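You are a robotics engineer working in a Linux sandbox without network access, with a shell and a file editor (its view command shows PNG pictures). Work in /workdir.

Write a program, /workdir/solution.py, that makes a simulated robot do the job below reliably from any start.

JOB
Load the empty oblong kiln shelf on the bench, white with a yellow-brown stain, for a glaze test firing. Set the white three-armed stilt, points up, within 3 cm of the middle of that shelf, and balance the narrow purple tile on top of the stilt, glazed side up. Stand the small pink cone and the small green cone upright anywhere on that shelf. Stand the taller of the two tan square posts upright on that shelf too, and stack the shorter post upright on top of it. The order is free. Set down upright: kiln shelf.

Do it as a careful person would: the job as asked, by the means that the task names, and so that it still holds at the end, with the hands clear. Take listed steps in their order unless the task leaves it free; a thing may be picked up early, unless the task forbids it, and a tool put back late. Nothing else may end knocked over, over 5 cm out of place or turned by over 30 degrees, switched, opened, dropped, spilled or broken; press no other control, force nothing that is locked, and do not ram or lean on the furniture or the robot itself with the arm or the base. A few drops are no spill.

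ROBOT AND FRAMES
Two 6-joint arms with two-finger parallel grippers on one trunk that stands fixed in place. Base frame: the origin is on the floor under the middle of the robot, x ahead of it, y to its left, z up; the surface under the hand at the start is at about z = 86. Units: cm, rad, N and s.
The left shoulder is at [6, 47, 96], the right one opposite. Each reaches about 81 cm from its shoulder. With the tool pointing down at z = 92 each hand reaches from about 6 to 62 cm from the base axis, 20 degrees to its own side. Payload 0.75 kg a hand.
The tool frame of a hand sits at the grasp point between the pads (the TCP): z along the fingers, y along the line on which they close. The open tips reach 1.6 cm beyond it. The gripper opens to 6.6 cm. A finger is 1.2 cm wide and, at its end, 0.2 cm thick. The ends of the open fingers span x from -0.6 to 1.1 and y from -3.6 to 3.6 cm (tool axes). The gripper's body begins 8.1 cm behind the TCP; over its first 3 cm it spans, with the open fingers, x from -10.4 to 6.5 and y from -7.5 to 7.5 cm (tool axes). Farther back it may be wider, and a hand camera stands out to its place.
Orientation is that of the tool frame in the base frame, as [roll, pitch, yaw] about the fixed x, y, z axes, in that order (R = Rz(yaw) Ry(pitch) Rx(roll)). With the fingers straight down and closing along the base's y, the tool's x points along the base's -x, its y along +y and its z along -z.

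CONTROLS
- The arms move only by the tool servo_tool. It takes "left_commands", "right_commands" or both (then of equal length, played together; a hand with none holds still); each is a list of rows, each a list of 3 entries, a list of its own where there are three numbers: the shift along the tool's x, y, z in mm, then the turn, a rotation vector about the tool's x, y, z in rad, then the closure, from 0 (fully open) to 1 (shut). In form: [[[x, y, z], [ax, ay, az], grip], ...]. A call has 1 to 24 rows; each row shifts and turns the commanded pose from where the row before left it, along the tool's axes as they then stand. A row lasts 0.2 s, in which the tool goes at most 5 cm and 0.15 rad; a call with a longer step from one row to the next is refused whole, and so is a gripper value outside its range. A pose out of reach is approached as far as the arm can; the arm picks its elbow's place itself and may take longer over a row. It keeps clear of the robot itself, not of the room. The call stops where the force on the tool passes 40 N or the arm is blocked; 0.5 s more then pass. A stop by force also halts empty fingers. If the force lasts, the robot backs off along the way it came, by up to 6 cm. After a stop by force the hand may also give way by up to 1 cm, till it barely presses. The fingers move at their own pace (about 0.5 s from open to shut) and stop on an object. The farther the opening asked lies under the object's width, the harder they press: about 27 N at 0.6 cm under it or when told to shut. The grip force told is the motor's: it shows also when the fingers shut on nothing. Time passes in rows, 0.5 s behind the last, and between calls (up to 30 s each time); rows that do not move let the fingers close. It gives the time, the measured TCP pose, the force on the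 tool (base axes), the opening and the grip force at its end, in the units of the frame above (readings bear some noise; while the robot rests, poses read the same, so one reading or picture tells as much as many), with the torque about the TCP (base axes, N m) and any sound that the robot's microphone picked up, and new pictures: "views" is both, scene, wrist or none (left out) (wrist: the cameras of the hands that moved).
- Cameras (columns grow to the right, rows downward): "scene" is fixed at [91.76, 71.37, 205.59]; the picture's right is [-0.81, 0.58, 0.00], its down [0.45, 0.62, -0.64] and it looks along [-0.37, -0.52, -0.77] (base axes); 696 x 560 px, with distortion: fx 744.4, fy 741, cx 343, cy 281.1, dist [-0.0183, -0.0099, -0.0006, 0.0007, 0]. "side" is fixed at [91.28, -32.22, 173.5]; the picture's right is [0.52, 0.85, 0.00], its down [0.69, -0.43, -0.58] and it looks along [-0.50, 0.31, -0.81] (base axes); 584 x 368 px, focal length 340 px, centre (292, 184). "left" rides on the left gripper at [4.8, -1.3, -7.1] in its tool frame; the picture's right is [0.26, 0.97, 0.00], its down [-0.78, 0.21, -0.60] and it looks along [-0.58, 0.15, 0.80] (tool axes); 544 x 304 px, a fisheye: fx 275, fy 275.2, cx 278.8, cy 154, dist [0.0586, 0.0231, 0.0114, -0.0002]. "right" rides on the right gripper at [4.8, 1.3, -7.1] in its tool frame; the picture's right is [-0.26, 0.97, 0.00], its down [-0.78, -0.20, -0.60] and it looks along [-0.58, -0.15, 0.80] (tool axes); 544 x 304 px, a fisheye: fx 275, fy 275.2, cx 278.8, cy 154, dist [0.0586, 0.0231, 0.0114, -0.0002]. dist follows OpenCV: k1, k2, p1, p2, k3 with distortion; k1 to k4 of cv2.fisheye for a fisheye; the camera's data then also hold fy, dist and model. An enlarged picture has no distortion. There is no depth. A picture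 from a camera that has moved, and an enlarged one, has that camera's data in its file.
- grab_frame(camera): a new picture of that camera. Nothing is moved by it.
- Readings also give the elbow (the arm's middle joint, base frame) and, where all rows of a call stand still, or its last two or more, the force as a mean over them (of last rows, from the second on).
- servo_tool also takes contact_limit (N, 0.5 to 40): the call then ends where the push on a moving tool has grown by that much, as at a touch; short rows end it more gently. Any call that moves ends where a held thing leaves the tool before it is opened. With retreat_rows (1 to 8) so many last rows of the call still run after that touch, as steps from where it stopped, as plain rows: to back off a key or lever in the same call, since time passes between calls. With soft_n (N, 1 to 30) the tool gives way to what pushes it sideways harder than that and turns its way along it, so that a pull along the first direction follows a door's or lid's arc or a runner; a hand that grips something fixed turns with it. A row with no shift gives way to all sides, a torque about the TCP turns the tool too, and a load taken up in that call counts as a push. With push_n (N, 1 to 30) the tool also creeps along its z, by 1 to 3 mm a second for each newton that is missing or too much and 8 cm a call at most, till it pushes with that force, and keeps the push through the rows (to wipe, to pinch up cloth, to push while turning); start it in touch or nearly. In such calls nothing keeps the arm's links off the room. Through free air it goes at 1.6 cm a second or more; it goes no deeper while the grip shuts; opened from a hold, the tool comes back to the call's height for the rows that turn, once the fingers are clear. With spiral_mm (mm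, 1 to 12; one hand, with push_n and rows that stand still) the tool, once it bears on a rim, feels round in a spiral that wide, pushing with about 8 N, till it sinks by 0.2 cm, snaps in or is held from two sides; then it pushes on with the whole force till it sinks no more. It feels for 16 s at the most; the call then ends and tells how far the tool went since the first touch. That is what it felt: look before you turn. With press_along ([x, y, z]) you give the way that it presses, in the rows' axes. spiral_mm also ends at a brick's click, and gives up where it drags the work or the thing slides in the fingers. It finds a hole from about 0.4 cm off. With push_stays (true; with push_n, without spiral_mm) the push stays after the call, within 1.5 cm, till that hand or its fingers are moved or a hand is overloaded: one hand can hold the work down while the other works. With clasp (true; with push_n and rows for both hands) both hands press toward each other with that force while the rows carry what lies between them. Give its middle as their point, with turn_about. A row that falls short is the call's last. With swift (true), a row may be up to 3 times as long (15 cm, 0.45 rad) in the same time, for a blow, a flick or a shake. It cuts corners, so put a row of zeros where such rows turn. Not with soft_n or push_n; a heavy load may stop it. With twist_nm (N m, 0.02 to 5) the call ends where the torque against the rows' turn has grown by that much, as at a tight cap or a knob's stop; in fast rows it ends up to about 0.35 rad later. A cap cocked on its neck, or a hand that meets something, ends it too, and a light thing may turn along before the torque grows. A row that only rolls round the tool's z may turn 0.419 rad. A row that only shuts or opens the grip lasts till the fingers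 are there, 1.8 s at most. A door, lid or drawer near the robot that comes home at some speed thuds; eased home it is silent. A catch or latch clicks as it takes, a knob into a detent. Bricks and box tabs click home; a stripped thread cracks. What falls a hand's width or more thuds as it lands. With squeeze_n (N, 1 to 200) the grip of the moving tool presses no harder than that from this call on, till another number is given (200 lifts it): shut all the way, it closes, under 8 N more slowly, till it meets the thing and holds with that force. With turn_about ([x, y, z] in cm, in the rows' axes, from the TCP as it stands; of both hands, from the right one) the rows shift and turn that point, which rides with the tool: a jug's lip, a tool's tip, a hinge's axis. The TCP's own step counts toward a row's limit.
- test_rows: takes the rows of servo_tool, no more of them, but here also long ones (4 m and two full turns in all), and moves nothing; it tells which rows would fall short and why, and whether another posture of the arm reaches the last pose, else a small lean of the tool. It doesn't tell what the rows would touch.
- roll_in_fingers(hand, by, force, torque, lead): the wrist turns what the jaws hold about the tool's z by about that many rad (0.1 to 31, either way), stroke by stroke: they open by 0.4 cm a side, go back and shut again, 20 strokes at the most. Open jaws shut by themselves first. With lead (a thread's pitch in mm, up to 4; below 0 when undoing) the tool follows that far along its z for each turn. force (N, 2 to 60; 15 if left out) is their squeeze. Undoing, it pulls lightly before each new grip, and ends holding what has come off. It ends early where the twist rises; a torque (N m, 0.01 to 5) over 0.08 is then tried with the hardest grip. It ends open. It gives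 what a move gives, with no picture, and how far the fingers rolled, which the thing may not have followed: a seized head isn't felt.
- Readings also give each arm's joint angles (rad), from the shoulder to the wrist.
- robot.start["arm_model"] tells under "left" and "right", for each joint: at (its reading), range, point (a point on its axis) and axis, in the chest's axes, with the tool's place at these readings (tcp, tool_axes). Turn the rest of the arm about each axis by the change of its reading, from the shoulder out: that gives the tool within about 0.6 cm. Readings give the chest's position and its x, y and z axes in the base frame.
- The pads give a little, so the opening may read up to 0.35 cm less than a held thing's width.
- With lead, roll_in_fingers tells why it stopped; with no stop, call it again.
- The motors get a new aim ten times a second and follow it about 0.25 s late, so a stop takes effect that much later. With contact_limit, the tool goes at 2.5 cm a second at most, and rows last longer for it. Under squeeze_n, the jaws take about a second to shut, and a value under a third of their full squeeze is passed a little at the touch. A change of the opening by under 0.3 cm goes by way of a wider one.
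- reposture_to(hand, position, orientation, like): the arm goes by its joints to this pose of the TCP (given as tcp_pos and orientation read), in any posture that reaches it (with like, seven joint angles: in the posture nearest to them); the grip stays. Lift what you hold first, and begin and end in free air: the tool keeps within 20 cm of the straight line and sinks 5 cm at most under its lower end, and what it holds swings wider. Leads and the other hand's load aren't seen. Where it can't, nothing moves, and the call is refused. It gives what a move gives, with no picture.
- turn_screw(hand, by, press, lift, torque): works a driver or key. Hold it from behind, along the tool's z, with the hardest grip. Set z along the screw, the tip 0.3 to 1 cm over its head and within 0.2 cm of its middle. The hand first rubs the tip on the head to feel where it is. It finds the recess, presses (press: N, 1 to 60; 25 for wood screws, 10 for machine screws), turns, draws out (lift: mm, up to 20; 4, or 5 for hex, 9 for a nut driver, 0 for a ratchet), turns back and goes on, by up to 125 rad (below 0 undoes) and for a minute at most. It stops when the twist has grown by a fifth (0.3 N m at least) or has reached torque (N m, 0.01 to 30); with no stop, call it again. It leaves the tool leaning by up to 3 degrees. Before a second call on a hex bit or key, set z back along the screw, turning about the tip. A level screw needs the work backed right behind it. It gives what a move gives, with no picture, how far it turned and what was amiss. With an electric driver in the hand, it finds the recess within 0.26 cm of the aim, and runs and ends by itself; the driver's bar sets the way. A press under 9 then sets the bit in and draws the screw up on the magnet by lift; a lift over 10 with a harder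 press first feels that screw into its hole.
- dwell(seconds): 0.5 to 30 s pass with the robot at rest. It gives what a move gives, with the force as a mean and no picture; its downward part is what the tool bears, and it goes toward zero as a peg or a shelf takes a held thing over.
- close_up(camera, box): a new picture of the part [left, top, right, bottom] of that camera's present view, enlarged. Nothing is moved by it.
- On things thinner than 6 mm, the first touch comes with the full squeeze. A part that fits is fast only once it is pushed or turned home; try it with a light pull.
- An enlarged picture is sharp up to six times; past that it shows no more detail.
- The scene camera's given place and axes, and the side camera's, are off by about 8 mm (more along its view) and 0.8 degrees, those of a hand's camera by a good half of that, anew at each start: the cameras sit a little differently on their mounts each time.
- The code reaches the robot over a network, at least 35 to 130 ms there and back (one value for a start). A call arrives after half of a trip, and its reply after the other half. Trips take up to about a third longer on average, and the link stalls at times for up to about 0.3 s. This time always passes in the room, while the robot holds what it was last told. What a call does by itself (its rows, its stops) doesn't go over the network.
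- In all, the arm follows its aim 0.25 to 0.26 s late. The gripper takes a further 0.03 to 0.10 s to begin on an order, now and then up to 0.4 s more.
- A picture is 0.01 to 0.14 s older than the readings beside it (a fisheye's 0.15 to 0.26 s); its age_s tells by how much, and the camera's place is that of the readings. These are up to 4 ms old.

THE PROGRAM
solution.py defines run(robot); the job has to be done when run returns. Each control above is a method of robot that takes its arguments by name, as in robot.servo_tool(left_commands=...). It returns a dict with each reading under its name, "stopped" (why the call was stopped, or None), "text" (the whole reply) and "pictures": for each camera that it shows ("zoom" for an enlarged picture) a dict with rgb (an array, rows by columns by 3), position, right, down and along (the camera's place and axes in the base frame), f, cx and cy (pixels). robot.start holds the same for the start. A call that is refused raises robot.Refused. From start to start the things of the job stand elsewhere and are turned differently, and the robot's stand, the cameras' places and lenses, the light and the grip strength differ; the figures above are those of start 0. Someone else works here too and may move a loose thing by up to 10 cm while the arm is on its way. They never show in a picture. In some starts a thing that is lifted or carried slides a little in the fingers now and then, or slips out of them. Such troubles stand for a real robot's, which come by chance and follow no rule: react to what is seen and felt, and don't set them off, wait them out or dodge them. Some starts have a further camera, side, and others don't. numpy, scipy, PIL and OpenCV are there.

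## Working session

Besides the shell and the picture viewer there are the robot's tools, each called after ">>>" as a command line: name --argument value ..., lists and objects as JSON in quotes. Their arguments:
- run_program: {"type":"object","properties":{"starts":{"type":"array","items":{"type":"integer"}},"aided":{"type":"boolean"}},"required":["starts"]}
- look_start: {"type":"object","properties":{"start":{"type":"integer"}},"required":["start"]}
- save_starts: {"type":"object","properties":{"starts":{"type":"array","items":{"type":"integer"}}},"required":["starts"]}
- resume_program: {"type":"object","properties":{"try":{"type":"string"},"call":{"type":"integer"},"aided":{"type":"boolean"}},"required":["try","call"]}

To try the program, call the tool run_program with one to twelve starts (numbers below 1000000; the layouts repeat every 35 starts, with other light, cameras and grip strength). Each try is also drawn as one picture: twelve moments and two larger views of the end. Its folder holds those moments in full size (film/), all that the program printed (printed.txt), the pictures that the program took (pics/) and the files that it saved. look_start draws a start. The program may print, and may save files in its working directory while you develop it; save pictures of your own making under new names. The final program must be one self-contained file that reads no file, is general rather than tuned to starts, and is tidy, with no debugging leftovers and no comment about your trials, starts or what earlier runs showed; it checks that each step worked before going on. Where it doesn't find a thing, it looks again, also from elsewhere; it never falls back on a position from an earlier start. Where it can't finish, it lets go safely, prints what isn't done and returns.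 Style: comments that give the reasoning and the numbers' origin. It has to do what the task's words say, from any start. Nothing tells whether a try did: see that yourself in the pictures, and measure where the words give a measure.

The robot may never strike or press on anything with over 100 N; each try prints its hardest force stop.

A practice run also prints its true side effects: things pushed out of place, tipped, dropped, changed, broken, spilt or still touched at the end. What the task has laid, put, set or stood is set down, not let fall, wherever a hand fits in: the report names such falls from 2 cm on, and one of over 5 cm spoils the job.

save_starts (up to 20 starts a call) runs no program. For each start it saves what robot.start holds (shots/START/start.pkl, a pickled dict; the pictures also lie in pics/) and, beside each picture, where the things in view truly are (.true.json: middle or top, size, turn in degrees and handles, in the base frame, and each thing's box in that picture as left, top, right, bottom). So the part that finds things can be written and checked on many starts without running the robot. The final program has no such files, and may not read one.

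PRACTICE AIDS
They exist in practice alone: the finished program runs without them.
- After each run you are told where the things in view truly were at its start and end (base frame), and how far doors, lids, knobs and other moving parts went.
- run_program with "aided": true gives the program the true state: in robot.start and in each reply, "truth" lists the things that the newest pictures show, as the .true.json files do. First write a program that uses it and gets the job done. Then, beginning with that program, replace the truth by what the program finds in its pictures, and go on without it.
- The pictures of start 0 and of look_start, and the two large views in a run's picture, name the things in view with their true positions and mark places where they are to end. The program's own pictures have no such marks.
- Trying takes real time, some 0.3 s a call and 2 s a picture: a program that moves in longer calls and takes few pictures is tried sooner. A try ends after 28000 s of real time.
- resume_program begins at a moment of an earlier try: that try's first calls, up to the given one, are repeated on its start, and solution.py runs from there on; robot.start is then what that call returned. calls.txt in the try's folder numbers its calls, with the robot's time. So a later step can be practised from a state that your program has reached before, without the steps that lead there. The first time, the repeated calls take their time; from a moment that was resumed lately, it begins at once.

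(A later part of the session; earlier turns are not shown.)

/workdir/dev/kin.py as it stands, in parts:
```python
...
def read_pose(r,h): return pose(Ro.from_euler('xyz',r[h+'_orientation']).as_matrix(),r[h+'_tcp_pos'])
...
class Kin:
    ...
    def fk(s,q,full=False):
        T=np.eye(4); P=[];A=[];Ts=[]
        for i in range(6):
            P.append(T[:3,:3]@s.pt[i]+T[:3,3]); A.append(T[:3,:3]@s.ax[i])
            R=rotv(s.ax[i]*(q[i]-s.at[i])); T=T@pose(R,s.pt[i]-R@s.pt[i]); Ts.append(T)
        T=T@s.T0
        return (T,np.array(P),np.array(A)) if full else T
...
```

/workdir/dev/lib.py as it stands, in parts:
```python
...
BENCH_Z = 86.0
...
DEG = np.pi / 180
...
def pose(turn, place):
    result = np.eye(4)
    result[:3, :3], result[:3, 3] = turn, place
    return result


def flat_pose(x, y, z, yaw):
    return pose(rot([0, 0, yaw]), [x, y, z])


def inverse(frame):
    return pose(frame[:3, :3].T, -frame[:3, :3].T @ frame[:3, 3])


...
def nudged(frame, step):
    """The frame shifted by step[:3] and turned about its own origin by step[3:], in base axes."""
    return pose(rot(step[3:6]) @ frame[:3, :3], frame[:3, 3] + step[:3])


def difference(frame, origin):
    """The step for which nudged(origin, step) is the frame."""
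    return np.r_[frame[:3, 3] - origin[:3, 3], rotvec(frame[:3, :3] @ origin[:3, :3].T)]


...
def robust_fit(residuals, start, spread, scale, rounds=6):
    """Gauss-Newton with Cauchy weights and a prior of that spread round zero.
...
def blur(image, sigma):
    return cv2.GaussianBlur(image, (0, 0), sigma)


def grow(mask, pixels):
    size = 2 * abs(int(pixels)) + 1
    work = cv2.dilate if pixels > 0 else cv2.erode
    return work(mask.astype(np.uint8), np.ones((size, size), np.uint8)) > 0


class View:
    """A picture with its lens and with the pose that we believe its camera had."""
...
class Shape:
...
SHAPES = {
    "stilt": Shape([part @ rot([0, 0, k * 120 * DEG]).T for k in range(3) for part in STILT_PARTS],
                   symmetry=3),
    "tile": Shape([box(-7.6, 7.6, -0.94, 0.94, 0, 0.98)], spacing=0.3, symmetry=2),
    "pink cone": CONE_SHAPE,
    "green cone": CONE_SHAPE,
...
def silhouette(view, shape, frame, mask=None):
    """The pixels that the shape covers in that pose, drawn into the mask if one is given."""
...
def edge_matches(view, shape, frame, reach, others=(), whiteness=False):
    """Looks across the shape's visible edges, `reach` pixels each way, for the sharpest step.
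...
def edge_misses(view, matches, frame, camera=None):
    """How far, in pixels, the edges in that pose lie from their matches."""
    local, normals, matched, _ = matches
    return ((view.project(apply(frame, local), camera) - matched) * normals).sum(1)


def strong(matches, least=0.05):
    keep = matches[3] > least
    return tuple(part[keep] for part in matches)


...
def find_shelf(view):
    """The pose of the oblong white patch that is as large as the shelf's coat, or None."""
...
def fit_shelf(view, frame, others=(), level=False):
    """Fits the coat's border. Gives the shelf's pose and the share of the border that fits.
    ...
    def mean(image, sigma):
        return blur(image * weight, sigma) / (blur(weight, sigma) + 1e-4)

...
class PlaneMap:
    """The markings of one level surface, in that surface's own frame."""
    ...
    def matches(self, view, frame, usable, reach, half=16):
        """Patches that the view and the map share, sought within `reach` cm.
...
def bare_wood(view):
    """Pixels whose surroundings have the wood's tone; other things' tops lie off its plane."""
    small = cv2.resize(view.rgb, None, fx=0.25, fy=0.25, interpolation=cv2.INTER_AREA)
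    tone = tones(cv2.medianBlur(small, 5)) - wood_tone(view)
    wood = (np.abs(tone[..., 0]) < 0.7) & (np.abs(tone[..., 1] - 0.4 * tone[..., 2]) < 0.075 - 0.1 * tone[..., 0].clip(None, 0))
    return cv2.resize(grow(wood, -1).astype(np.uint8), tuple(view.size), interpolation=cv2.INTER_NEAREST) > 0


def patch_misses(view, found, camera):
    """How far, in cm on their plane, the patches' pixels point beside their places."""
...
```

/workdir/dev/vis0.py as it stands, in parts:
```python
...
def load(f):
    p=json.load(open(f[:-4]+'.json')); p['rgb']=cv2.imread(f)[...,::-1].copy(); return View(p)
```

View /workdir/dev/v.png

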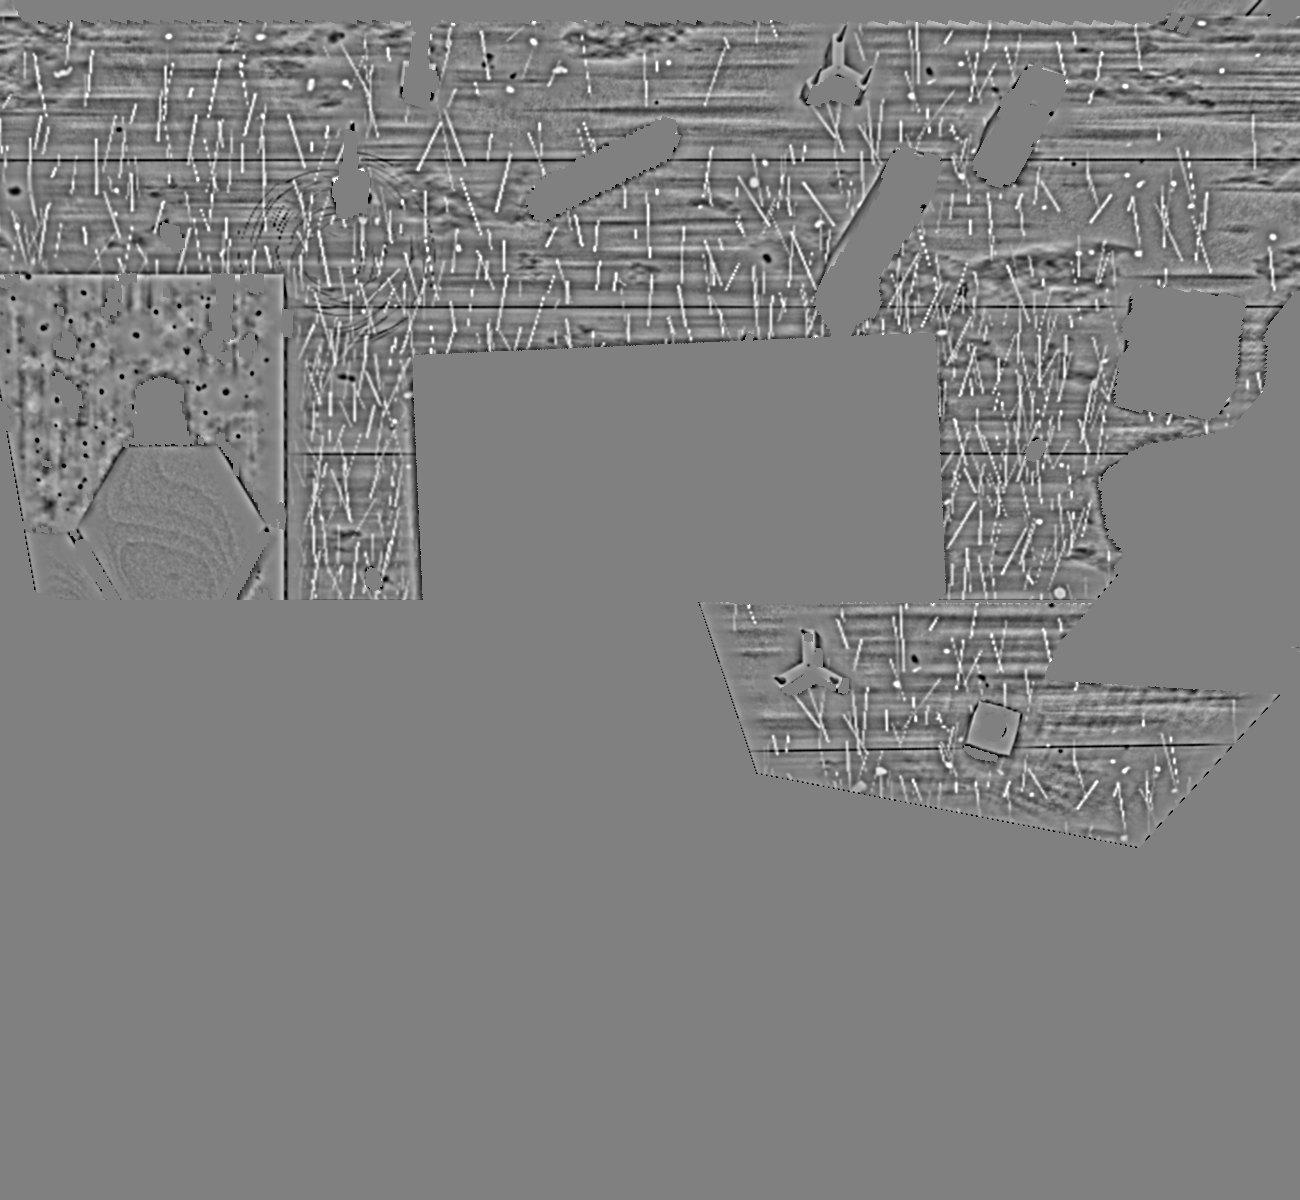

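```bash
cd /workdir; cat >> dev/p4_map.py <<'E'
def consensus(view, found, spread):
    """The camera step that most patches agree on, by trying the steps that random triples ask for."""
    base = patch_misses(view, found, view.frame)
    slopes = np.stack([(patch_misses(view, found, nudged(view.frame, 1e-3 * e)) - base) / 1e-3
                       for e in np.eye(6)], -1)
    picks = np.random.default_rng(0).integers(len(base), size=(600, 3))
    a, b = slopes[picks].reshape(-1, 6, 6) / 0.1, base[picks].reshape(-1, 6, 1) / 0.1
    steps = -np.linalg.solve(a.transpose(0, 2, 1) @ a + np.diag(spread ** -2.0), a.transpose(0, 2, 1) @ b)[..., 0]
    misses = np.linalg.norm(base + np.einsum("nij,kj->kni", slopes, steps), axis=-1)
    best = (np.exp(-(misses / 0.25) ** 2).sum(1) - 0.3 * ((steps / spread) ** 2).sum(1)).argmax()
    return steps[best], misses[best] < 0.35


def locate_camera(view, surfaces, shelf, others, spread):
    """Moves the view's frame to where the maps and the shelf's border put it.

    `surfaces` lists (map, frame, usable pixels). Gives the covariance of the result, or None with
    the frame unchanged if too few patches agree.
    """
    given, spread = view.frame, np.asarray(spread, float)
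    height = max(given[2, 3] - BENCH_Z, 8)
    first = min(2 * (spread[0] + 1.5 * height * spread[3]), 5.0)
    for reach in ([first] if first > 1 else []) + [1.0, 0.4]:
        found = [match for plane, frame, usable in surfaces
                 for match in plane.matches(view, frame, usable(view), reach)]
        if len(found) < 6:
            view.frame = given
            return None
        found = tuple(np.array(part) for part in zip(*found))
        if reach > 0.5:
            step, agree = consensus(view, found, spread if reach > 1 else spread / 2)
            view.frame = nudged(view.frame, step)
            found = tuple(part[agree] for part in found)
        border = strong(edge_matches(view, SHAPES["shelf"], shelf, {1.0: 10, 0.4: 4}.get(reach, 0), others,
                                     whiteness=True), 0.12) if reach <= 1 else None

        def residuals(x):
            camera = nudged(given, x)
            misses = patch_misses(view, found, camera).ravel() / 0.04
            return misses if border is None else np.r_[misses, edge_misses(view, border, shelf, camera) / 0.8]

        x, covariance = robust_fit(residuals, difference(view.frame, given), spread, 1.0 if reach < 0.5 else 2.5)
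        view.frame = nudged(given, x)
    close = np.linalg.norm(patch_misses(view, found, view.frame), axis=1) < 0.1
    view.stat = (close.sum(), len(close), len(border[0]), np.median(np.abs(residuals(x))))
    if close.sum() < 8 or close.mean() < 0.5:
        view.frame = given
        return None
    return covariance


E
python3 - <<'E'
p='/workdir/dev/p4_map.py'; s=open(p).read()
s=s.replace("wood = (np.abs(tone[..., 0]) < 0.7) & (np.abs(tone[..., 1] - 0.4 * tone[..., 2]) < 0.075 - 0.1 * tone[..., 0].clip(None, 0))",
"""tint = tone[..., 1] - 0.6 * tone[..., 2]
    wood = (tone[..., 0] > -0.7) & (tone[..., 0] < 0.3) & (tint > -0.06) & (tint < 0.12)""")
open(p,'w').write(s)
E
cat dev/p[0-9]_*.py > dev/lib.py; cat > dev/an8.py <<'E'
from devu import *
cv2.setNumThreads(1)
for s in map(int,sys.argv[1:]):
    D=pickle.load(open(f'runs/006_start{s}/log.pkl','rb')); v=pickle.load(open(f'dev/st{s}.pkl','rb'))
    F,q=fit_shelf(v,find_shelf(v),level=True)
    sil=silhouette(v,SHAPES['shelf'],F)
    M=PlaneMap(v,np.eye(4),(24,100,-80,80),86,bare_wood(v)&v.usable&~grow(sil,4))
    S=PlaneMap(v,F,(-23.8,23.8,-11.7,11.7),2.2,v.usable)
    out=[]
    for k,L in enumerate(D['log']):
        w=View(L['pic']); g=w.frame.copy(); w.usable=grow(blur(w.rgb.max(-1),1)>62,-3); t=time.time()
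        C=locate_camera(w,[(M,np.eye(4),lambda w:w.usable&~grow(silhouette(w,SHAPES['shelf'],F),4)),(S,F,lambda w:w.usable)],F,[],[1.5,1.5,1,.05,.05,.05])
        h=L['h']; r=L['r']; Tr=pose(Rotation.from_euler('xyz',r[h+'_orientation']).as_matrix(),r[h+'_tcp_pos'])
        if C is None: print(s,k,h[0],'fail',getattr(w,'stat',0)); continue
        Tt=w.frame@inverse(g)@Tr; e=difference(Tt,Tr)
        if len(sys.argv)==2: print(s,k,h[0],Tr[:3,3].round(),e[:3],'tool',(Tr[:3,:3].T@e[3:]/DEG).round(1),'sd',np.sqrt(np.diag(C)[[0,2]]).round(2),w.stat[:3],round(w.stat[3],2),round(time.time()-t,1))
        out.append(dict(h=h,k=k,q=np.array(r[h+'_joint angles'])[[0,1,3,4,5,6]],Tr=Tr,cam=w.frame,camr=g,C=C,F=r[h+'_force'],M=r[h+'_moment'],cmd=L['cmd']))
    pickle.dump(dict(out=out,start={k:v for k,v in D['start'].items() if k!='pictures'}),open(f'dev/loc{s}.pkl','wb'))
E
python3 dev/an8.py 29
```

```text
29 0 l [ 34.  36. 106.] [ 0.78  0.77 -0.22] tool [1.9 0.2 0.9] sd [0.04 0.01] (np.int64(152), 154, 0) 0.12 1.0
29 1 l [ 34.  36. 101.] [ 0.77  0.78 -0.18] tool [1.8 0.3 1.2] sd [0.04 0.01] (np.int64(136), 137, 0) 0.13 0.9
29 2 l [ 34.  36. 101.] [ 0.75  0.8  -0.19] tool [1.8 0.2 1.3] sd [0.03 0.01] (np.int64(137), 138, 0) 0.14 0.9
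29 3 l [ 35.  37. 107.] [ 0.73  0.75 -0.25] tool [1.9 0.2 0.8] sd [0.04 0.01] (np.int64(150), 150, 0) 0.13 1.0
29 4 l [ 36.  36. 102.] [ 0.7   0.79 -0.21] tool [1.8 0.3 1.2] sd [0.03 0.01] (np.int64(147), 149, 0) 0.12 0.9
29 5 l [ 34.  30. 108.] [ 1.09  0.35 -0.03] tool [ 1.6 -0.5  1.6] sd [0.02 0.01] (np.int64(172), 175, 4) 0.12 1.2
29 6 l [ 35.  29. 103.] [ 1.05  0.35 -0.01] tool [ 1.5 -0.4  1.9] sd [0.02 0.01] (np.int64(158), 158, 0) 0.1 1.1
29 7 l [ 35.  29. 102.] [ 1.05  0.33 -0.06] tool [ 1.5 -0.4  2. ] sd [0.01 0.01] (np.int64(161), 161, 0) 0.13 1.1
29 8 l [ 33.  44. 105.] [ 0.53  0.88 -0.28] tool [1.5 0.  1.4] sd [0.03 0.01] (np.int64(150), 150, 0) 0.16 1.0
29 9 l [ 35.  43. 101.] [ 0.54  0.83 -0.25] tool [1.4 0.  1.7] sd [0.03 0.01] (np.int64(139), 141, 0) 0.16 0.8
29 10 l [ 33.  43. 105.] [ 0.47  0.88 -0.28] tool [1.5 0.3 1.4] sd [0.03 0.01] (np.int64(159), 159, 0) 0.16 1.0
29 11 l [ 34.  42. 101.] [ 0.49  0.84 -0.28] tool [1.3 0.3 1.7] sd [0.03 0.01] (np.int64(141), 142, 0) 0.14 0.9
29 12 l [ 34.  42. 100.] [ 0.46  0.82 -0.29] tool [1.4 0.3 1.8] sd [0.03 0.01] (np.int64(139), 139, 0) 0.14 0.9
29 13 l fail 0
29 14 l fail 0
29 15 l [ 26.  68. 100.] [0.9  0.56 0.19] tool [ 0.4 -1.4  1.8] sd [0.07 0.08] (np.int64(107), 107, 0) 0.23 0.7
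29 16 l [27. 68. 95.] [1.02 0.49 0.19] tool [ 0.7 -1.1  2. ] sd [0.03 0.04] (np.int64(133), 135, 0) 0.25 0.7
29 17 l [27. 67. 93.] [1.03 0.48 0.18] tool [ 0.8 -0.8  2.1] sd [0.03 0.03] (np.int64(130), 131, 0) 0.25 0.7
29 18 l [ 32.  67. 102.] [0.9  0.02 0.16] tool [-0.6 -1.1  2.1] sd [0.04 0.04] (np.int64(114), 117, 0) 0.17 0.7
29 19 l [33. 66. 97.] [ 0.96 -0.06  0.15] tool [-0.1 -1.   2.3] sd [0.02 0.03] (np.int64(113), 114, 0) 0.17 0.7
29 20 l fail 0
29 21 l fail 0
29 22 l fail 0
29 23 r [ 30.   1. 100.] [0.94 0.65 0.97] tool [ 1.2 -1.4 -0.5] sd [0.01 0.01] (np.int64(156), 158, 166) 0.12 1.1
29 24 r [30.  0. 95.] [ 0.71  0.12 -0.35] tool [ 3.4  0.1 -0.9] sd [0.01 0.01] (np.int64(158), 161, 167) 0.12 1.1
29 25 r [30.  1. 96.] [ 0.71  0.12 -0.35] tool [ 3.4  0.1 -0.9] sd [0.01 0.01] (np.int64(156), 162, 169) 0.14 1.1
29 26 r [ 42.  -7. 101.] [ 0.18 -0.44 -0.04] tool [-0.5  2.8 -0.6] sd [0.01 0.01] (np.int64(172), 172, 77) 0.13 1.2
29 27 r [42. -7. 95.] [ 0.12 -0.55 -0.26] tool [-0.9  3.1 -0.9] sd [0.01 0.01] (np.int64(160), 162, 42) 0.16 1.1
29 28 r [ 41.  -6. 100.] [ 0.09 -0.47 -0.28] tool [-0.4  3.2 -0.6] sd [0.01 0.01] (np.int64(164), 164, 89) 0.13 1.2
29 29 r [41. -6. 95.] [ 0.13 -0.5  -0.28] tool [-0.4  3.3 -0.9] sd [0.02 0.01] (np.int64(125), 125, 17) 0.15 1.1
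29 30 r [40. -6. 94.] [ 0.13 -0.52 -0.27] tool [-0.3  3.2 -1. ] sd [0.01 0.01] (np.int64(139), 142, 53) 0.15 1.1
29 31 r [ 60. -23.  98.] [1.   0.76 0.11] tool [ 2.3 -0.2 -0.5] sd [0.02 0.02] (np.int64(80), 81, 19) 0.15 1.0
29 32 r [ 60. -23.  94.] [ 0.72  0.51 -0.33] tool [ 2.8  0.3 -1.5] sd [0.01 0.02] (np.int64(75), 75, 9) 0.16 0.8
29 33 r [ 39. -18. 101.] [ 0.27  0.16 -0.2 ] tool [ 2.4  2.2 -0.8] sd [0.01 0.01] (np.int64(200), 201, 151) 0.13 1.5
29 34 r [ 39. -18.  97.] [ 0.28  0.1  -0.2 ] tool [ 2.5  2.2 -1.1] sd [0.01 0.01] (np.int64(226), 226, 128) 0.14 1.5
29 35 r [ 38. -17.  96.] [ 0.26  0.08 -0.21] tool [ 2.5  2.2 -1.1] sd [0.01 0.01] (np.int64(226), 227, 128) 0.15 1.4
29 36 r [ 43.  -3. 100.] [0.46 0.16 0.43] tool [ 1.1  1.8 -1.5] sd [0.01 0.01] (np.int64(184), 184, 95) 0.13 1.3
29 37 r [42. -4. 95.] [-0.06 -0.29 -0.54] tool [-0.1  3.3 -1.2] sd [0.01 0.01] (np.int64(139), 140, 51) 0.14 1.0
29 38 r [ 47.  -6. 100.] [ 0.18  0.11 -0.63] tool [ 1.6  2.7 -1.4] sd [0.01 0.01] (np.int64(214), 214, 173) 0.13 1.5
29 39 r [45. -6. 95.] [ 0.14  0.07 -0.66] tool [ 1.5  2.7 -1.7] sd [0.01 0.01] (np.int64(215), 216, 152) 0.16 1.3
29 40 r [44. -6. 93.] [ 0.15  0.05 -0.63] tool [ 1.5  2.7 -1.8] sd [0.01 0.01] (np.int64(193), 204, 145) 0.13 1.3
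29 41 r [49. -9. 99.] [ 0.19  0.11 -0.26] tool [ 0.6  2.9 -1.2] sd [0.01 0.01] (np.int64(167), 170, 156) 0.13 1.2
29 42 r [49. -9. 95.] [-0.08 -0.06 -0.52] tool [ 0.2  3.2 -1.3] sd [0.01 0.01] (np.int64(152), 153, 152) 0.12 1.1
29 43 r [ 41.  -4. 101.] [ 0.12 -0.07 -0.44] tool [ 0.5  3.  -1.4] sd [0.01 0.01] (np.int64(187), 189, 106) 0.17 1.2
29 44 r [40. -5. 96.] [-0.07 -0.18 -0.61] tool [ 0.1  3.3 -1.6] sd [0.01 0.01] (np.int64(130), 134, 66) 0.18 1.0
29 45 r [38. -5. 94.] [-0.07 -0.22 -0.62] tool [ 0.1  3.2 -1.7] sd [0.01 0.01] (np.int64(154), 158, 101) 0.19 1.1
```

```bash
cd /workdir; (python3 dev/an8.py 7 11 20 > dev/o1.txt &  python3 dev/an8.py 21 31 > dev/o2.txt; wait); cat dev/o1.txt dev/o2.txt | tr '\n' ';'; cat > dev/an9.py <<'E'
from devu import *
from kin import Kin
from scipy.optimize import least_squares
def grav(K,q):
    T,P,A=K.fk(q,True)
    pts=[(1,(P[1]+P[2])/2,0.8),(2,(P[2]+P[3])/2,0.35),(3,(P[3]+P[4])/2,0.45),(4,P[5],0.15),(5,T[:3,3]-T[:3,2]*11-T[:3,0]*1.0,0.7)]
    return np.array([sum(np.cross(p-P[j],[0,0,-9.81*m/100])@A[j] for i,p,m in pts if i>=j) for j in range(6)])
for s in map(int,sys.argv[1:]):
    D=pickle.load(open(f'dev/loc{s}.pkl','rb'))
    for h in ('left','right'):
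        O=[o for o in D['out'] if o['h']==h]
        if len(O)<12: continue
        K=Kin(D['start'],h); G=np.array([grav(K,o['q']) for o in O])
        def res(x,mode):
            R=[]
            for o,g in zip(O,G):
                dq=x[:6].copy()
                if mode>0: dq[1:5]+=x[16:20]*g[1:5]
                if mode>1: dq[1:6]+=x[20:25]*np.tanh(g[1:6]/np.array([.1,.1,.02,.02,.01]))
                T=K.fk(o['q']+dq)@inverse(K.fk(o['q']))@o['Tr']
                T=flat_pose(*x[12:16])@T
                cam=nudged(inverse(o['Tr'])@o['camr'],x[6:12]); e=difference(o['cam'],T@cam)
                R.append(np.r_[e[:3],e[3:]/DEG])
            return np.array(R)
        sp=np.r_[[.05]*6,[.4]*3,[.008]*3,1.5,1.5,.2,.015,[.1]*4,[.03]*5]
        for mode in (0,1,2):
            so=least_squares(lambda x:np.r_[(res(x,mode)/[.1,.1,.1,.2,.2,.2]).ravel(),x/sp],np.zeros(25),loss='soft_l1')
            r=res(so.x,mode); x=so.x
            print(s,h[0],mode,'rms',np.sqrt((r**2).mean(0)),'off',(x[:6]/DEG).round(1),'c',(x[16:20]/DEG).round(2),'b',(x[20:25]/DEG).round(1))
        if len(sys.argv)==2:
            for o,g,e in zip(O,G,r): print(o['k'],e,'g',g[1:],'q',o['q'])
E
python3 dev/an9.py 11 31 29 21
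```

```text
11 l 0 rms [0.05 0.03 0.03 0.07 0.04 0.06] off [-1.7 -0.3  0.5  4.   0.  -1.2] c [0. 0. 0. 0.] b [0. 0. 0. 0. 0.]
11 l 1 rms [0.05 0.02 0.03 0.05 0.04 0.06] off [-1.7 -0.4  0.7  3.9 -0.  -1.1] c [ 0.01 -0.08 -0.12 -0.43] b [0. 0. 0. 0. 0.]
11 l 2 rms [0.05 0.02 0.03 0.05 0.04 0.06] off [-1.7 -0.3  0.5  3.1 -0.1 -1.2] c [ 0.01 -0.08 -0.13 -0.47] b [-0.1  0.2  0.8  0.   0.1]
11 r 0 rms [0.02 0.05 0.05 0.07 0.08 0.08] off [ 2.2  0.8 -0.4 -6.7 -0.8  1.8] c [0. 0. 0. 0.] b [0. 0. 0. 0. 0.]
11 r 1 rms [0.02 0.04 0.05 0.06 0.05 0.08] off [ 2.3 -0.1  0.4 -6.7 -0.7  1.9] c [ 0.09 -0.14 -0.19 -0.19] b [0. 0. 0. 0. 0.]
11 r 2 rms [0.02 0.04 0.05 0.06 0.05 0.08] off [ 2.3 -0.   0.4 -6.7 -0.8  1.9] c [ 0.09 -0.16 -0.22 -0.33] b [-0.   0.1  0.   0.   0.1]
31 l 0 rms [0.03 0.02 0.08 0.11 0.06 0.05] off [-0.7 -0.   0.1  0.5 -1.8  3.4] c [0. 0. 0. 0.] b [0. 0. 0. 0. 0.]
31 l 1 rms [0.03 0.02 0.07 0.09 0.07 0.05] off [-0.7  0.1  1.2  0.5 -1.8  3.4] c [-0.01 -0.27  0.08 -0.03] b [0. 0. 0. 0. 0.]
31 l 2 rms [0.03 0.02 0.07 0.08 0.07 0.05] off [-0.7  0.1  0.9  0.5 -1.8  3.4] c [-0.01 -0.27 -0.01  0.04] b [ 0.   0.3 -0.  -0.1 -0.2]
31 r 0 rms [0.03 0.04 0.09 0.14 0.09 0.1 ] off [-0.6  0.2 -0.   2.6 -0.2 -3.6] c [0. 0. 0. 0.] b [0. 0. 0. 0. 0.]
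31 r 1 rms [0.03 0.04 0.06 0.13 0.1  0.1 ] off [-0.6  0.3  2.9  2.6 -0.3 -3.6] c [ 0.01 -0.76 -0.19  0.51] b [0. 0. 0. 0. 0.]
31 r 2 rms [0.03 0.04 0.06 0.13 0.09 0.1 ] off [-0.6  0.2  2.2  2.6 -0.2 -3.7] c [ 0.01 -0.77 -0.06  0.47] b [ 0.1  0.7 -0.  -0.1  0.1]
29 l 0 rms [0.02 0.03 0.03 0.14 0.05 0.06] off [ 0.4  0.2 -0.2 -1.9 -0.5 -0.3] c [0. 0. 0. 0.] b [0. 0. 0. 0. 0.]
29 l 1 rms [0.02 0.03 0.03 0.14 0.04 0.05] off [ 0.4  0.1 -0.6 -1.9 -0.5 -0.3] c [ 0.03  0.12  0.23 -0.11] b [0. 0. 0. 0. 0.]
29 l 2 rms [0.02 0.03 0.03 0.09 0.06 0.06] off [ 0.5  0.1 -0.5 -2.  -0.5 -0.2] c [ 0.04  0.15  0.84 -0.41] b [ 0.  -0.2 -0.2  0.   0. ]
29 r 0 rms [0.09 0.07 0.31 0.56 0.43 0.09] off [ 0.3 -0.2  0.6 -1.8  2.1 -0.3] c [0. 0. 0. 0.] b [0. 0. 0. 0. 0.]
29 r 1 rms [0.08 0.07 0.29 0.55 0.42 0.1 ] off [ 0.3  0.4 -0.6 -1.8  2.2 -0.3] c [-0.06  0.29  0.43 -0.42] b [0. 0. 0. 0. 0.]
29 r 2 rms [0.08 0.06 0.29 0.54 0.42 0.09] off [ 0.3  0.4 -0.6 -1.8  1.8 -0.2] c [-0.07  0.41  0.12 -0.66] b [ 0.1 -0.2  0.   0.1 -0.4]
21 l 0 rms [0.02 0.03 0.03 0.04 0.04 0.03] off [ 0.7 -0.   0.1 -1.1 -1.3 -0. ] c [0. 0. 0. 0.] b [0. 0. 0. 0. 0.]
21 l 1 rms [0.02 0.03 0.03 0.04 0.04 0.03] off [ 0.7 -0.   0.2 -1.1 -1.4 -0. ] c [ 0.   -0.03  0.12  0.04] b [0. 0. 0. 0. 0.]
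21 l 2 rms [0.02 0.03 0.03 0.04 0.04 0.03] off [ 0.7 -0.   0.1 -1.1 -1.3 -0. ] c [-0.   -0.01  0.03  0.07] b [-0.   0.   0.  -0.1  0.1]
21 r 0 rms [0.02 0.03 0.04 0.05 0.04 0.03] off [-0.7 -0.2  0.4  2.3 -1.6 -3.1] c [0. 0. 0. 0.] b [0. 0. 0. 0. 0.]
21 r 1 rms [0.02 0.03 0.04 0.04 0.05 0.03] off [-0.7 -0.1  0.8  2.3 -1.6 -3.1] c [-0.   -0.11  0.04  0.04] b [0. 0. 0. 0. 0.]
21 r 2 rms [0.02 0.03 0.04 0.04 0.05 0.03] off [-0.7 -0.1  0.6  2.3 -1.5 -3.1] c [ 0.   -0.14  0.11  0.07] b [-0.   0.2 -0.  -0.1  0.3]
```

```bash
cd /workdir; python3 dev/an9.py 29 | tail -23; python3 - <<'E'
import sys; sys.path.insert(0,'dev')
from devu import *
D=pickle.load(open(f'runs/006_start29/log.pkl','rb'))
for L in D['log'][11:28]:
    r=L['r'];h=L['h']; print(h[0],r['time_s'],np.array(r[h+'_tcp_pos']),'cmd',L['cmd'][:3,3],r[h+'_force'],r[h+'_moment'],r[h+'_finger_gap'],np.array(r[h+'_joint angles']), [l for l in r['text'].split('\n') if ':' not in l or 'short' in l or 'reach' in l])
E
```

```text
23 [-0.    0.13  1.09  2.18 -1.18  0.16] g [ 8.83  3.88  0.06  0.02 -0.  ] q [ 1.1   0.74  0.62 -0.    1.81  0.95]
24 [-0.05 -0.01 -0.13 -0.2   0.05  0.13] g [ 8.76  3.96  0.06  0.01 -0.  ] q [ 1.1   0.7   0.87 -0.    1.61  0.95]
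25 [-0.05 -0.01 -0.12 -0.23  0.03  0.07] g [ 8.78  3.98  0.06  0.03 -0.  ] q [ 1.11  0.7   0.84 -0.    1.61  0.96]
26 [-0.05 -0.02  0.11  0.27 -0.21  0.05] g [ 8.86  3.9  -0.08  0.04  0.  ] q [ 0.82  0.74  0.62  0.04  1.78 -0.86]
27 [-0.01 -0.   -0.07 -0.08  0.12 -0.01] g [ 8.78  3.98 -0.09  0.03  0.  ] q [ 0.82  0.7   0.87  0.04  1.58 -0.87]
28 [-0.09 -0.08 -0.12 -0.08  0.12  0.02] g [ 8.91  3.91 -0.07  0.04  0.  ] q [ 0.84  0.75  0.61  0.04  1.79 -0.72]
29 [-0.   -0.01 -0.1  -0.11  0.13 -0.02] g [ 8.86  3.99 -0.07  0.04  0.  ] q [ 0.84  0.72  0.84  0.04  1.6  -0.72]
30 [-0.01 -0.   -0.07 -0.07  0.07 -0.01] g [ 8.72  3.99 -0.07  0.05  0.  ] q [ 0.86  0.68  0.94  0.04  1.52 -0.71]
31 [ 0.17  0.1   0.36  0.49 -0.74 -0.29] g [ 9.22  4.1   0.28  0.19 -0.  ] q [ 0.51  0.79  0.65 -0.3   1.51  0.84]
32 [-0.03 -0.09 -0.03  0.02  0.03  0.05] g [ 9.09  4.13  0.28  0.18 -0.  ] q [ 0.52  0.74  0.9  -0.31  1.31  0.9 ]
33 [-0.06  0.    0.03  0.05 -0.02  0.  ] g [ 7.1   3.95 -0.02  0.    0.  ] q [0.7  0.34 1.27 0.05 1.61 0.21]
34 [-0.   -0.01  0.02  0.   -0.05 -0.03] g [ 7.04  3.89 -0.02  0.01  0.  ] q [0.71 0.34 1.42 0.05 1.45 0.21]
35 [-0.03  0.    0.02 -0.01 -0.05 -0.05] g [ 7.04  3.88 -0.02  0.02  0.  ] q [0.73 0.34 1.44 0.05 1.42 0.22]
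36 [ 0.25  0.2   0.72  1.18 -1.32  0.04] g [ 8.94  4.09 -0.26  0.18  0.01] q [ 0.76  0.71  0.72  0.3   1.54 -0.55]
37 [-0.01 -0.03 -0.05 -0.09  0.1  -0.11] g [ 8.67  4.11 -0.26  0.16  0.01] q [ 0.76  0.64  1.01  0.31  1.34 -0.62]
38 [-0.04 -0.04 -0.01 -0.14  0.04  0.03] g [ 8.62  4.25 -0.03  0.3   0.  ] q [ 0.79  0.59  0.94  0.04  1.29 -0.02]
39 [ 0.   -0.03 -0.04 -0.15  0.04 -0.01] g [ 8.37  4.21 -0.03  0.31  0.  ] q [ 0.79  0.55  1.18  0.04  1.1  -0.02]
40 [ 0.03 -0.02 -0.03 -0.17  0.07 -0.02] g [ 8.29  4.16 -0.02  0.31  0.  ] q [ 0.81  0.54  1.25  0.03  1.03 -0.01]
41 [ 0.12  0.04  0.16  0.17 -0.35  0.11] g [ 9.08  4.1  -0.22  0.19  0.01] q [ 0.64  0.75  0.68  0.25  1.54 -0.49]
42 [ 0.01 -0.03 -0.03 -0.06  0.04 -0.08] g [ 8.8   4.13 -0.22  0.19  0.01] q [ 0.64  0.67  0.98  0.25  1.32 -0.55]
43 [ 0.06  0.05  0.18  0.17 -0.16 -0.01] g [ 8.12  4.22 -0.22  0.26  0.01] q [ 0.8   0.49  1.09  0.27  1.29 -0.46]
44 [ 0.01  0.01  0.03 -0.09  0.09 -0.05] g [ 7.92  4.14 -0.22  0.24  0.01] q [ 0.8   0.47  1.29  0.29  1.11 -0.51]
45 [ 0.03  0.   -0.   -0.09  0.1  -0.06] g [ 7.81  4.09 -0.21  0.24  0.01] q [ 0.82  0.45  1.38  0.3   1.04 -0.52]
l 47.8 [ 34.29  41.94 100.61] cmd [36.38 14.88 97.  ] [0.5, 1.9, 7.1] [0.09, 0.41, -0.12] 6.63 [ 0.09 -0.4   0.    2.18  0.14  1.08  3.06] []
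l 48.8 [ 34.33  41.79 100.5 ] cmd [35.61 15.52 96.  ] [-0.7, 1.9, 6.5] [-0.03, 0.43, -0.06] 6.63 [ 0.09 -0.39  0.    2.18  0.14  1.08  3.07] ['left hand out of reach, approached as far as the arm can: row 1 (row 1: joint 6 at its end (1 is at the shoulder); short by 1.3 cm and 0.0 rad)']
l 61.9 [ 4.85 64.06 94.97] cmd [ 70.41  28.15 102.  ] [-0.2, 4.7, 7.2] [-0.32, -0.08, -0.07] 6.63 [-1.78 -0.94  0.    2.69  0.15  0.97  0.13] []
l 63.5 [ 6.07 63.29 90.34] cmd [70.41 28.15 97.  ] [-1.9, -5.0, 8.9] [-0.28, -0.07, -0.04] 2.01 [-1.66 -0.93  0.    2.85  0.1   0.78  0.25] []
l 96.8 [ 25.91  68.21 100.08] cmd [ 61.67   7.74 102.  ] [-0.2, 0.1, 7.7] [-0.25, 0.32, 0.17] 6.59 [-0.56 -0.43  0.    2.28 -0.46  0.99  1.52] []
l 98.3 [27.24 67.54 95.37] cmd [61.67  7.74 97.  ] [0.4, 1.4, 7.2] [-0.13, 0.33, 0.23] 6.59 [-0.5  -0.33  0.    2.37 -0.54  0.85  1.69] []
l 99.6 [26.84 66.98 93.33] cmd [62.01  8.68 95.  ] [0.7, 0.8, 7.6] [-0.11, 0.36, 0.23] 6.59 [-0.49 -0.31  0.    2.43 -0.59  0.79  1.77] []
l 106.8 [ 31.75  66.63 102.01] cmd [ 56.85   3.5  102.  ] [0.7, 0.1, 7.5] [-0.16, 0.42, 0.08] 6.59 [-0.6  -0.46  0.    2.27 -0.12  0.73  0.76] []
l 108.3 [32.98 65.85 97.3 ] cmd [56.85  3.5  97.  ] [-1.0, 0.5, 8.4] [-0.25, 0.42, 0.13] 6.59 [-0.54 -0.38  0.    2.38 -0.21  0.56  0.9 ] []
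l 134.4 [ 6.45 66.05 95.11] cmd [ 71.26  25.62 102.  ] [-1.8, 1.3, 7.5] [-0.46, -0.01, 0.0] 6.59 [-1.45 -0.84  0.    2.66 -0.12  0.9   0.67] []
l 135.9 [ 7.83 65.33 90.5 ] cmd [71.26 25.62 97.  ] [-2.7, -4.5, 10.0] [-0.43, 0.06, 0.1] 1.99 [-1.31 -0.79  0.    2.8  -0.23  0.72  0.9 ] []
l 137.3 [ 7.52 64.58 88.32] cmd [71.4  26.62 95.  ] [3.3, -0.2, 8.4] [-0.44, 0.11, 0.12] 6.59 [-1.32 -0.76  0.    2.87 -0.25  0.62  0.92] []
r 151.2 [ 30.31   0.62 100.45] cmd [ 30.1    0.39 102.  ] [16.9, 32.2, 8.3] [-0.37, 0.11, -0.06] 6.61 [ 1.1   0.74  0.    0.62 -0.    1.81  0.95] []
r 152.8 [30.17  0.4  95.26] cmd [30.1   0.39 97.  ] [15.9, 29.7, 4.0] [-0.43, 0.09, -0.05] 6.61 [ 1.1   0.7   0.    0.87 -0.    1.61  0.95] []
r 154.1 [29.94  1.11 96.09] cmd [29.95  1.38 96.  ] [-10.3, -21.1, -5.5] [-0.23, -0.01, 0.05] 6.61 [ 1.11  0.7   0.    0.84 -0.    1.61  0.96] []
r 160.9 [ 41.97  -6.83 100.51] cmd [ 44.87  -8.72 102.  ] [21.0, 24.0, 8.9] [-0.02, 0.17, -0.02] 6.61 [ 0.82  0.74  0.    0.62  0.04  1.78 -0.86] []
r 162.4 [41.74 -7.07 95.15] cmd [44.87 -8.72 97.  ] [22.1, 24.2, 4.4] [-0.23, 0.34, 0.0] 6.61 [ 0.82  0.7   0.    0.87  0.04  1.58 -0.87] []
```

```bash
cd /workdir
cat > dev/p5_chain.py <<'E'
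# ---------------------------------------------------------------------------
# An arm's geometry. Joint order: waist, shoulder, elbow, forearm roll, wrist pitch, tool roll.
# ---------------------------------------------------------------------------

JOINTS = [0, 1, 3, 4, 5, 6]     # the readings list a seventh joint, which is fixed
TOOL_IN_LINK = np.array([[0.0, 0, 1], [0, 1, 0], [-1, 0, 0]])


def turns(axis, angles):
    """Rotation matrices about one coordinate axis for an array of angles."""
    angles = np.asarray(angles, float)
    i, j = (axis + 1) % 3, (axis + 2) % 3
    result = np.zeros(angles.shape + (3, 3))
    result[..., axis, axis] = 1
    result[..., i, i] = result[..., j, j] = np.cos(angles)
    result[..., j, i], result[..., i, j] = np.sin(angles), -np.sin(angles)
    return result


def tool_turn(heading, lean):
    """Fingers down, tipped by `lean` toward the heading; the camera is on the side behind."""
    return turns(2, heading) @ turns(1, np.pi / 2 - np.asarray(lean)) @ TOOL_IN_LINK


def poses(turn, place):
    """Like pose, for arrays."""
    result = np.zeros(np.broadcast_shapes(turn.shape[:-2], np.shape(place)[:-1]) + (4, 4))
    result[..., :3, :3], result[..., :3, 3], result[..., 3, 3] = turn, place, 1
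    return result


class Chain:
    """Closed-form kinematics of the arm as its motors see it; works on arrays of postures."""

    def __init__(self, model, chest):
        at, points = np.array(model["at"])[JOINTS], np.array(model["point"])[JOINTS]
        self.limits = np.array(model["range"])[JOINTS]
        self.mirror = np.sign(model["axis"][0][2])
        self.shoulder = points[1] + [0, 0, chest[2]]
        links = np.array([points[2] - points[1], points[4] - points[2], model["tcp"] - points[4]])
        self.lengths = np.linalg.norm(links, axis=1)
        flat = links @ turns(2, self.mirror * at[0])
        self.zero = np.arctan2(-flat[:2, 2], flat[:2, 0]) - [at[1], at[1] + at[2]]

    def forward(self, q):
        """The tool's pose, the elbow and the wrist."""
        q = np.moveaxis(np.asarray(q, float), -1, 0)
        waist = turns(2, self.mirror * q[0])
        upper, fore = waist @ turns(1, self.zero[0] + q[1]), waist @ turns(1, self.zero[1] + q[1] + q[2])
        hand = fore @ turns(0, self.mirror * q[3]) @ turns(1, q[4]) @ turns(0, self.mirror * q[5])
        elbow = self.shoulder + self.lengths[0] * upper[..., 0]
        wrist = elbow + self.lengths[1] * fore[..., 0]
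        return poses(hand @ TOOL_IN_LINK, wrist + self.lengths[2] * hand[..., 0]), elbow, wrist

    def backward(self, tool):
        """The posture with the elbow up and the wrist bent down; out of reach, the arm is straight."""
        hand = tool[..., :3, :3] @ TOOL_IN_LINK.T
        x, y, z = np.moveaxis(tool[..., :3, 3] - self.lengths[2] * hand[..., 0] - self.shoulder, -1, 0)
        a, b = self.lengths[:2]
        azimuth = np.arctan2(y, x)
        bend = np.arccos(np.clip((x * x + y * y + z * z - a * a - b * b) / (2 * a * b), -1, 1))
        upper = np.arctan2(-z, np.hypot(x, y)) - np.arctan2(b * np.sin(bend), a + b * np.cos(bend))
        m = np.swapaxes(turns(2, azimuth) @ turns(1, upper + bend), -1, -2) @ hand
        return np.stack([self.mirror * azimuth, upper - self.zero[0], bend + self.zero[0] - self.zero[1],
                         self.mirror * np.arctan2(m[..., 1, 0], -m[..., 2, 0]),
                         np.arccos(m[..., 0, 0].clip(-1, 1)),
                         self.mirror * np.arctan2(m[..., 0, 1], m[..., 0, 2])], -1)


E
cat dev/p[0-9]_*.py > dev/lib.py; cat > dev/an10.py <<'E'
from devu import *
from kin import read_pose
for f in sorted(glob.glob('runs/005*/log.pkl'))+['runs/006_start11/log.pkl']:
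    D=pickle.load(open(f,'rb')); st=D['start']
    for h in ('left','right'):
        C=Chain(st['arm_model'][h],st['chest position']); X=[];E=[]
        for L in D['log']:
            if L['h']!=h: continue
            r=L['r']; q=np.array(r[h+'_joint angles'])[JOINTS]; T=C.forward(q)[0]; Tr=read_pose(r,h)
            E.append(np.r_[difference(T,Tr),C.backward(T)-q])
            Jm=np.array([difference(C.forward(q+1e-4*e)[0],T)/1e-4 for e in np.eye(6)])
            tau=Jm@np.r_[np.array(r[h+'_mean force'])/100,r[h+'_moment']]
            X.append(np.r_[1000*(q-C.backward(L['cmd'])),tau,q])
        X=np.array(X); E=np.array(E)
        if f.endswith('t0/log.pkl'): print(C.lengths,C.zero,np.abs(E).max(0).round(3)); print(X[:12,:12])
        o=[]
        for j in range(6):
            ok=np.abs(X[:,j])<60; p=np.polyfit(X[ok,6+j],X[ok,j],1); o.append(f'{p[0]:.1f},{p[1]:.0f}({np.std(X[ok,j]-np.polyval(p,X[ok,6+j])):.0f}) [{X[:,6+j].min():.2f} {X[:,6+j].max():.2f}]')
        print(f[5:16],h[0],' | '.join(o))
E
python3 dev/an10.py
```

```text
[30.58 30.   19.98] [-1.37 -1.57] [0.06 0.06 0.08 0.   0.   0.   0.   0.   0.   0.   0.   0.  ]
[[ -0.92  15.14  -6.22   7.     5.36  -3.77   0.21   0.    -4.09   0.28  -2.36   0.04]
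 [ -1.27  -9.59   6.15   3.42  -0.03   1.68   0.29   1.52   5.1   -0.07   2.86   0.01]
 [ -0.68 -15.22  19.66   5.    -9.17  -2.19  -0.06   2.95   5.88   0.05   4.79  -0.03]
 [  0.2   26.93  -4.35   4.11   2.03  -8.79   1.58  -1.04  -5.64  -0.21  -4.68  -0.02]
 [  0.2   13.49  21.11   3.09 -11.21   1.71  -0.59   2.89   2.28   0.44   0.52   0.06]
 [ -1.08  -1.47  -7.76  -3.     7.5    2.08  -0.25   3.15   6.24  -0.19   4.96   0.02]
 [ -1.58   8.13   2.52   8.78  -0.05  -7.86  -0.3    2.75   4.02   0.31   2.02  -0.07]
 [ -5.62  30.62 -11.22  12.     8.87  -3.04  -0.01  -0.31  -5.01  -0.01  -3.42   0.05]
 [ -4.4   25.24 -11.36  13.1    2.97 -10.76  -0.18  -0.4   -4.86  -0.07  -3.64  -0.02]
 [ -4.4   19.3   -4.25  13.12   6.86  -7.01   0.08   2.2    2.15   0.11   0.01  -0.08]
 [ -4.21 -10.72   9.76   8.51   7.88  -0.08   0.06   1.67   5.5    0.21   3.8    0.03]
 [ -5.76  26.28  -2.65   6.17   2.34  -1.39  -0.04  -0.31  -5.1   -0.24  -3.66  -0.03]]
005_start0/ l 0.3,-3(2) [-0.63 1.58] | -8.0,20(11) [-2.73 3.22] | 1.5,0(7) [-7.20 6.24] | 6.2,6(5) [-0.24 0.44] | -0.7,3(5) [-6.48 5.34] | 54.0,-2(4) [-0.08 0.11]
[30.58 29.99 19.97] [-1.37 -1.57] [0.07 0.05 0.08 0.   0.   0.   0.   0.   0.   0.   0.   0.  ]
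[[ -3.87 -17.22  14.69   3.    -6.08  -0.09  -0.07   2.71   6.06  -0.05   4.08   0.03]
 [  2.01  31.21 -15.24   0.65   8.55   1.9   -0.46  -0.28  -5.78   0.27  -3.91  -0.02]
 [ -4.33  17.59  11.73   3.    -7.94  -0.83  -0.17   3.18   1.67  -0.03  -0.8    0.01]
 [  1.97  13.95   2.27   1.09  -3.63   1.78  -0.3    0.08  -4.48   0.29  -2.6   -0.04]
 [ -0.03   9.94  23.12   4.12 -13.76  -5.5    0.21   2.74   2.03  -0.17  -0.69  -0.02]
 [ -3.78 -12.78  11.57   5.    -6.39   2.71  -0.22   2.71   5.96   0.01   4.45  -0.  ]
 [ -4.74 -13.06   3.71   8.31  -2.81  -9.06  -2.11   2.88   6.54   0.3    5.1   -0.07]
 [  4.09  21.2   -6.89   2.    -0.92   1.01   0.49  -0.71  -5.83   0.13  -4.58   0.01]
 [  1.98 -15.29   9.39   1.95  -1.98   4.2    0.38   1.49   5.6    0.17   3.84   0.01]
 [  1.98 -12.6    7.34   1.95  -2.62   4.09   0.21   2.19   6.09   0.15   4.     0.01]
 [  3.03 -18.88  19.65   8.06   3.58   5.96   1.47   3.18   6.5   -0.07   6.17  -0.01]
 [ -3.6   30.66   0.1    7.6   -1.19  -1.66  -0.15   0.27  -3.57  -0.04  -4.25  -0.01]]
005_start0/ r 2.1,0(3) [-2.11 1.47] | -5.2,15(19) [-1.33 5.27] | 1.4,4(8) [-6.81 6.85] | -5.7,5(3) [-0.17 0.30] | -0.4,-2(7) [-6.00 6.17] | 72.6,1(3) [-0.07 0.03]
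005_start12 l 1.0,-0(2) [-1.10 1.27] | -3.6,2(20) [-2.66 3.39] | 0.9,4(11) [-6.27 6.25] | 18.1,1(3) [-0.31 0.26] | -0.4,-6(16) [-6.19 5.37] | 53.9,0(6) [-0.05 0.05]
005_start12 r -0.0,-2(3) [-1.15 1.06] | -3.2,15(17) [-0.43 4.04] | 0.6,1(8) [-5.70 6.72] | 2.7,5(3) [-0.67 0.48] | 0.4,0(7) [-3.98 5.29] | 55.6,1(5) [-0.09 0.07]Traceback (most recent call last):
  File "/workdir/dev/an10.py", line 12, in <module>
    tau=Jm@np.r_[np.array(r[h+'_mean force'])/100,r[h+'_moment']]
                          ~^^^^^^^^^^^^^^^^^
KeyError: 'left_mean force'
```

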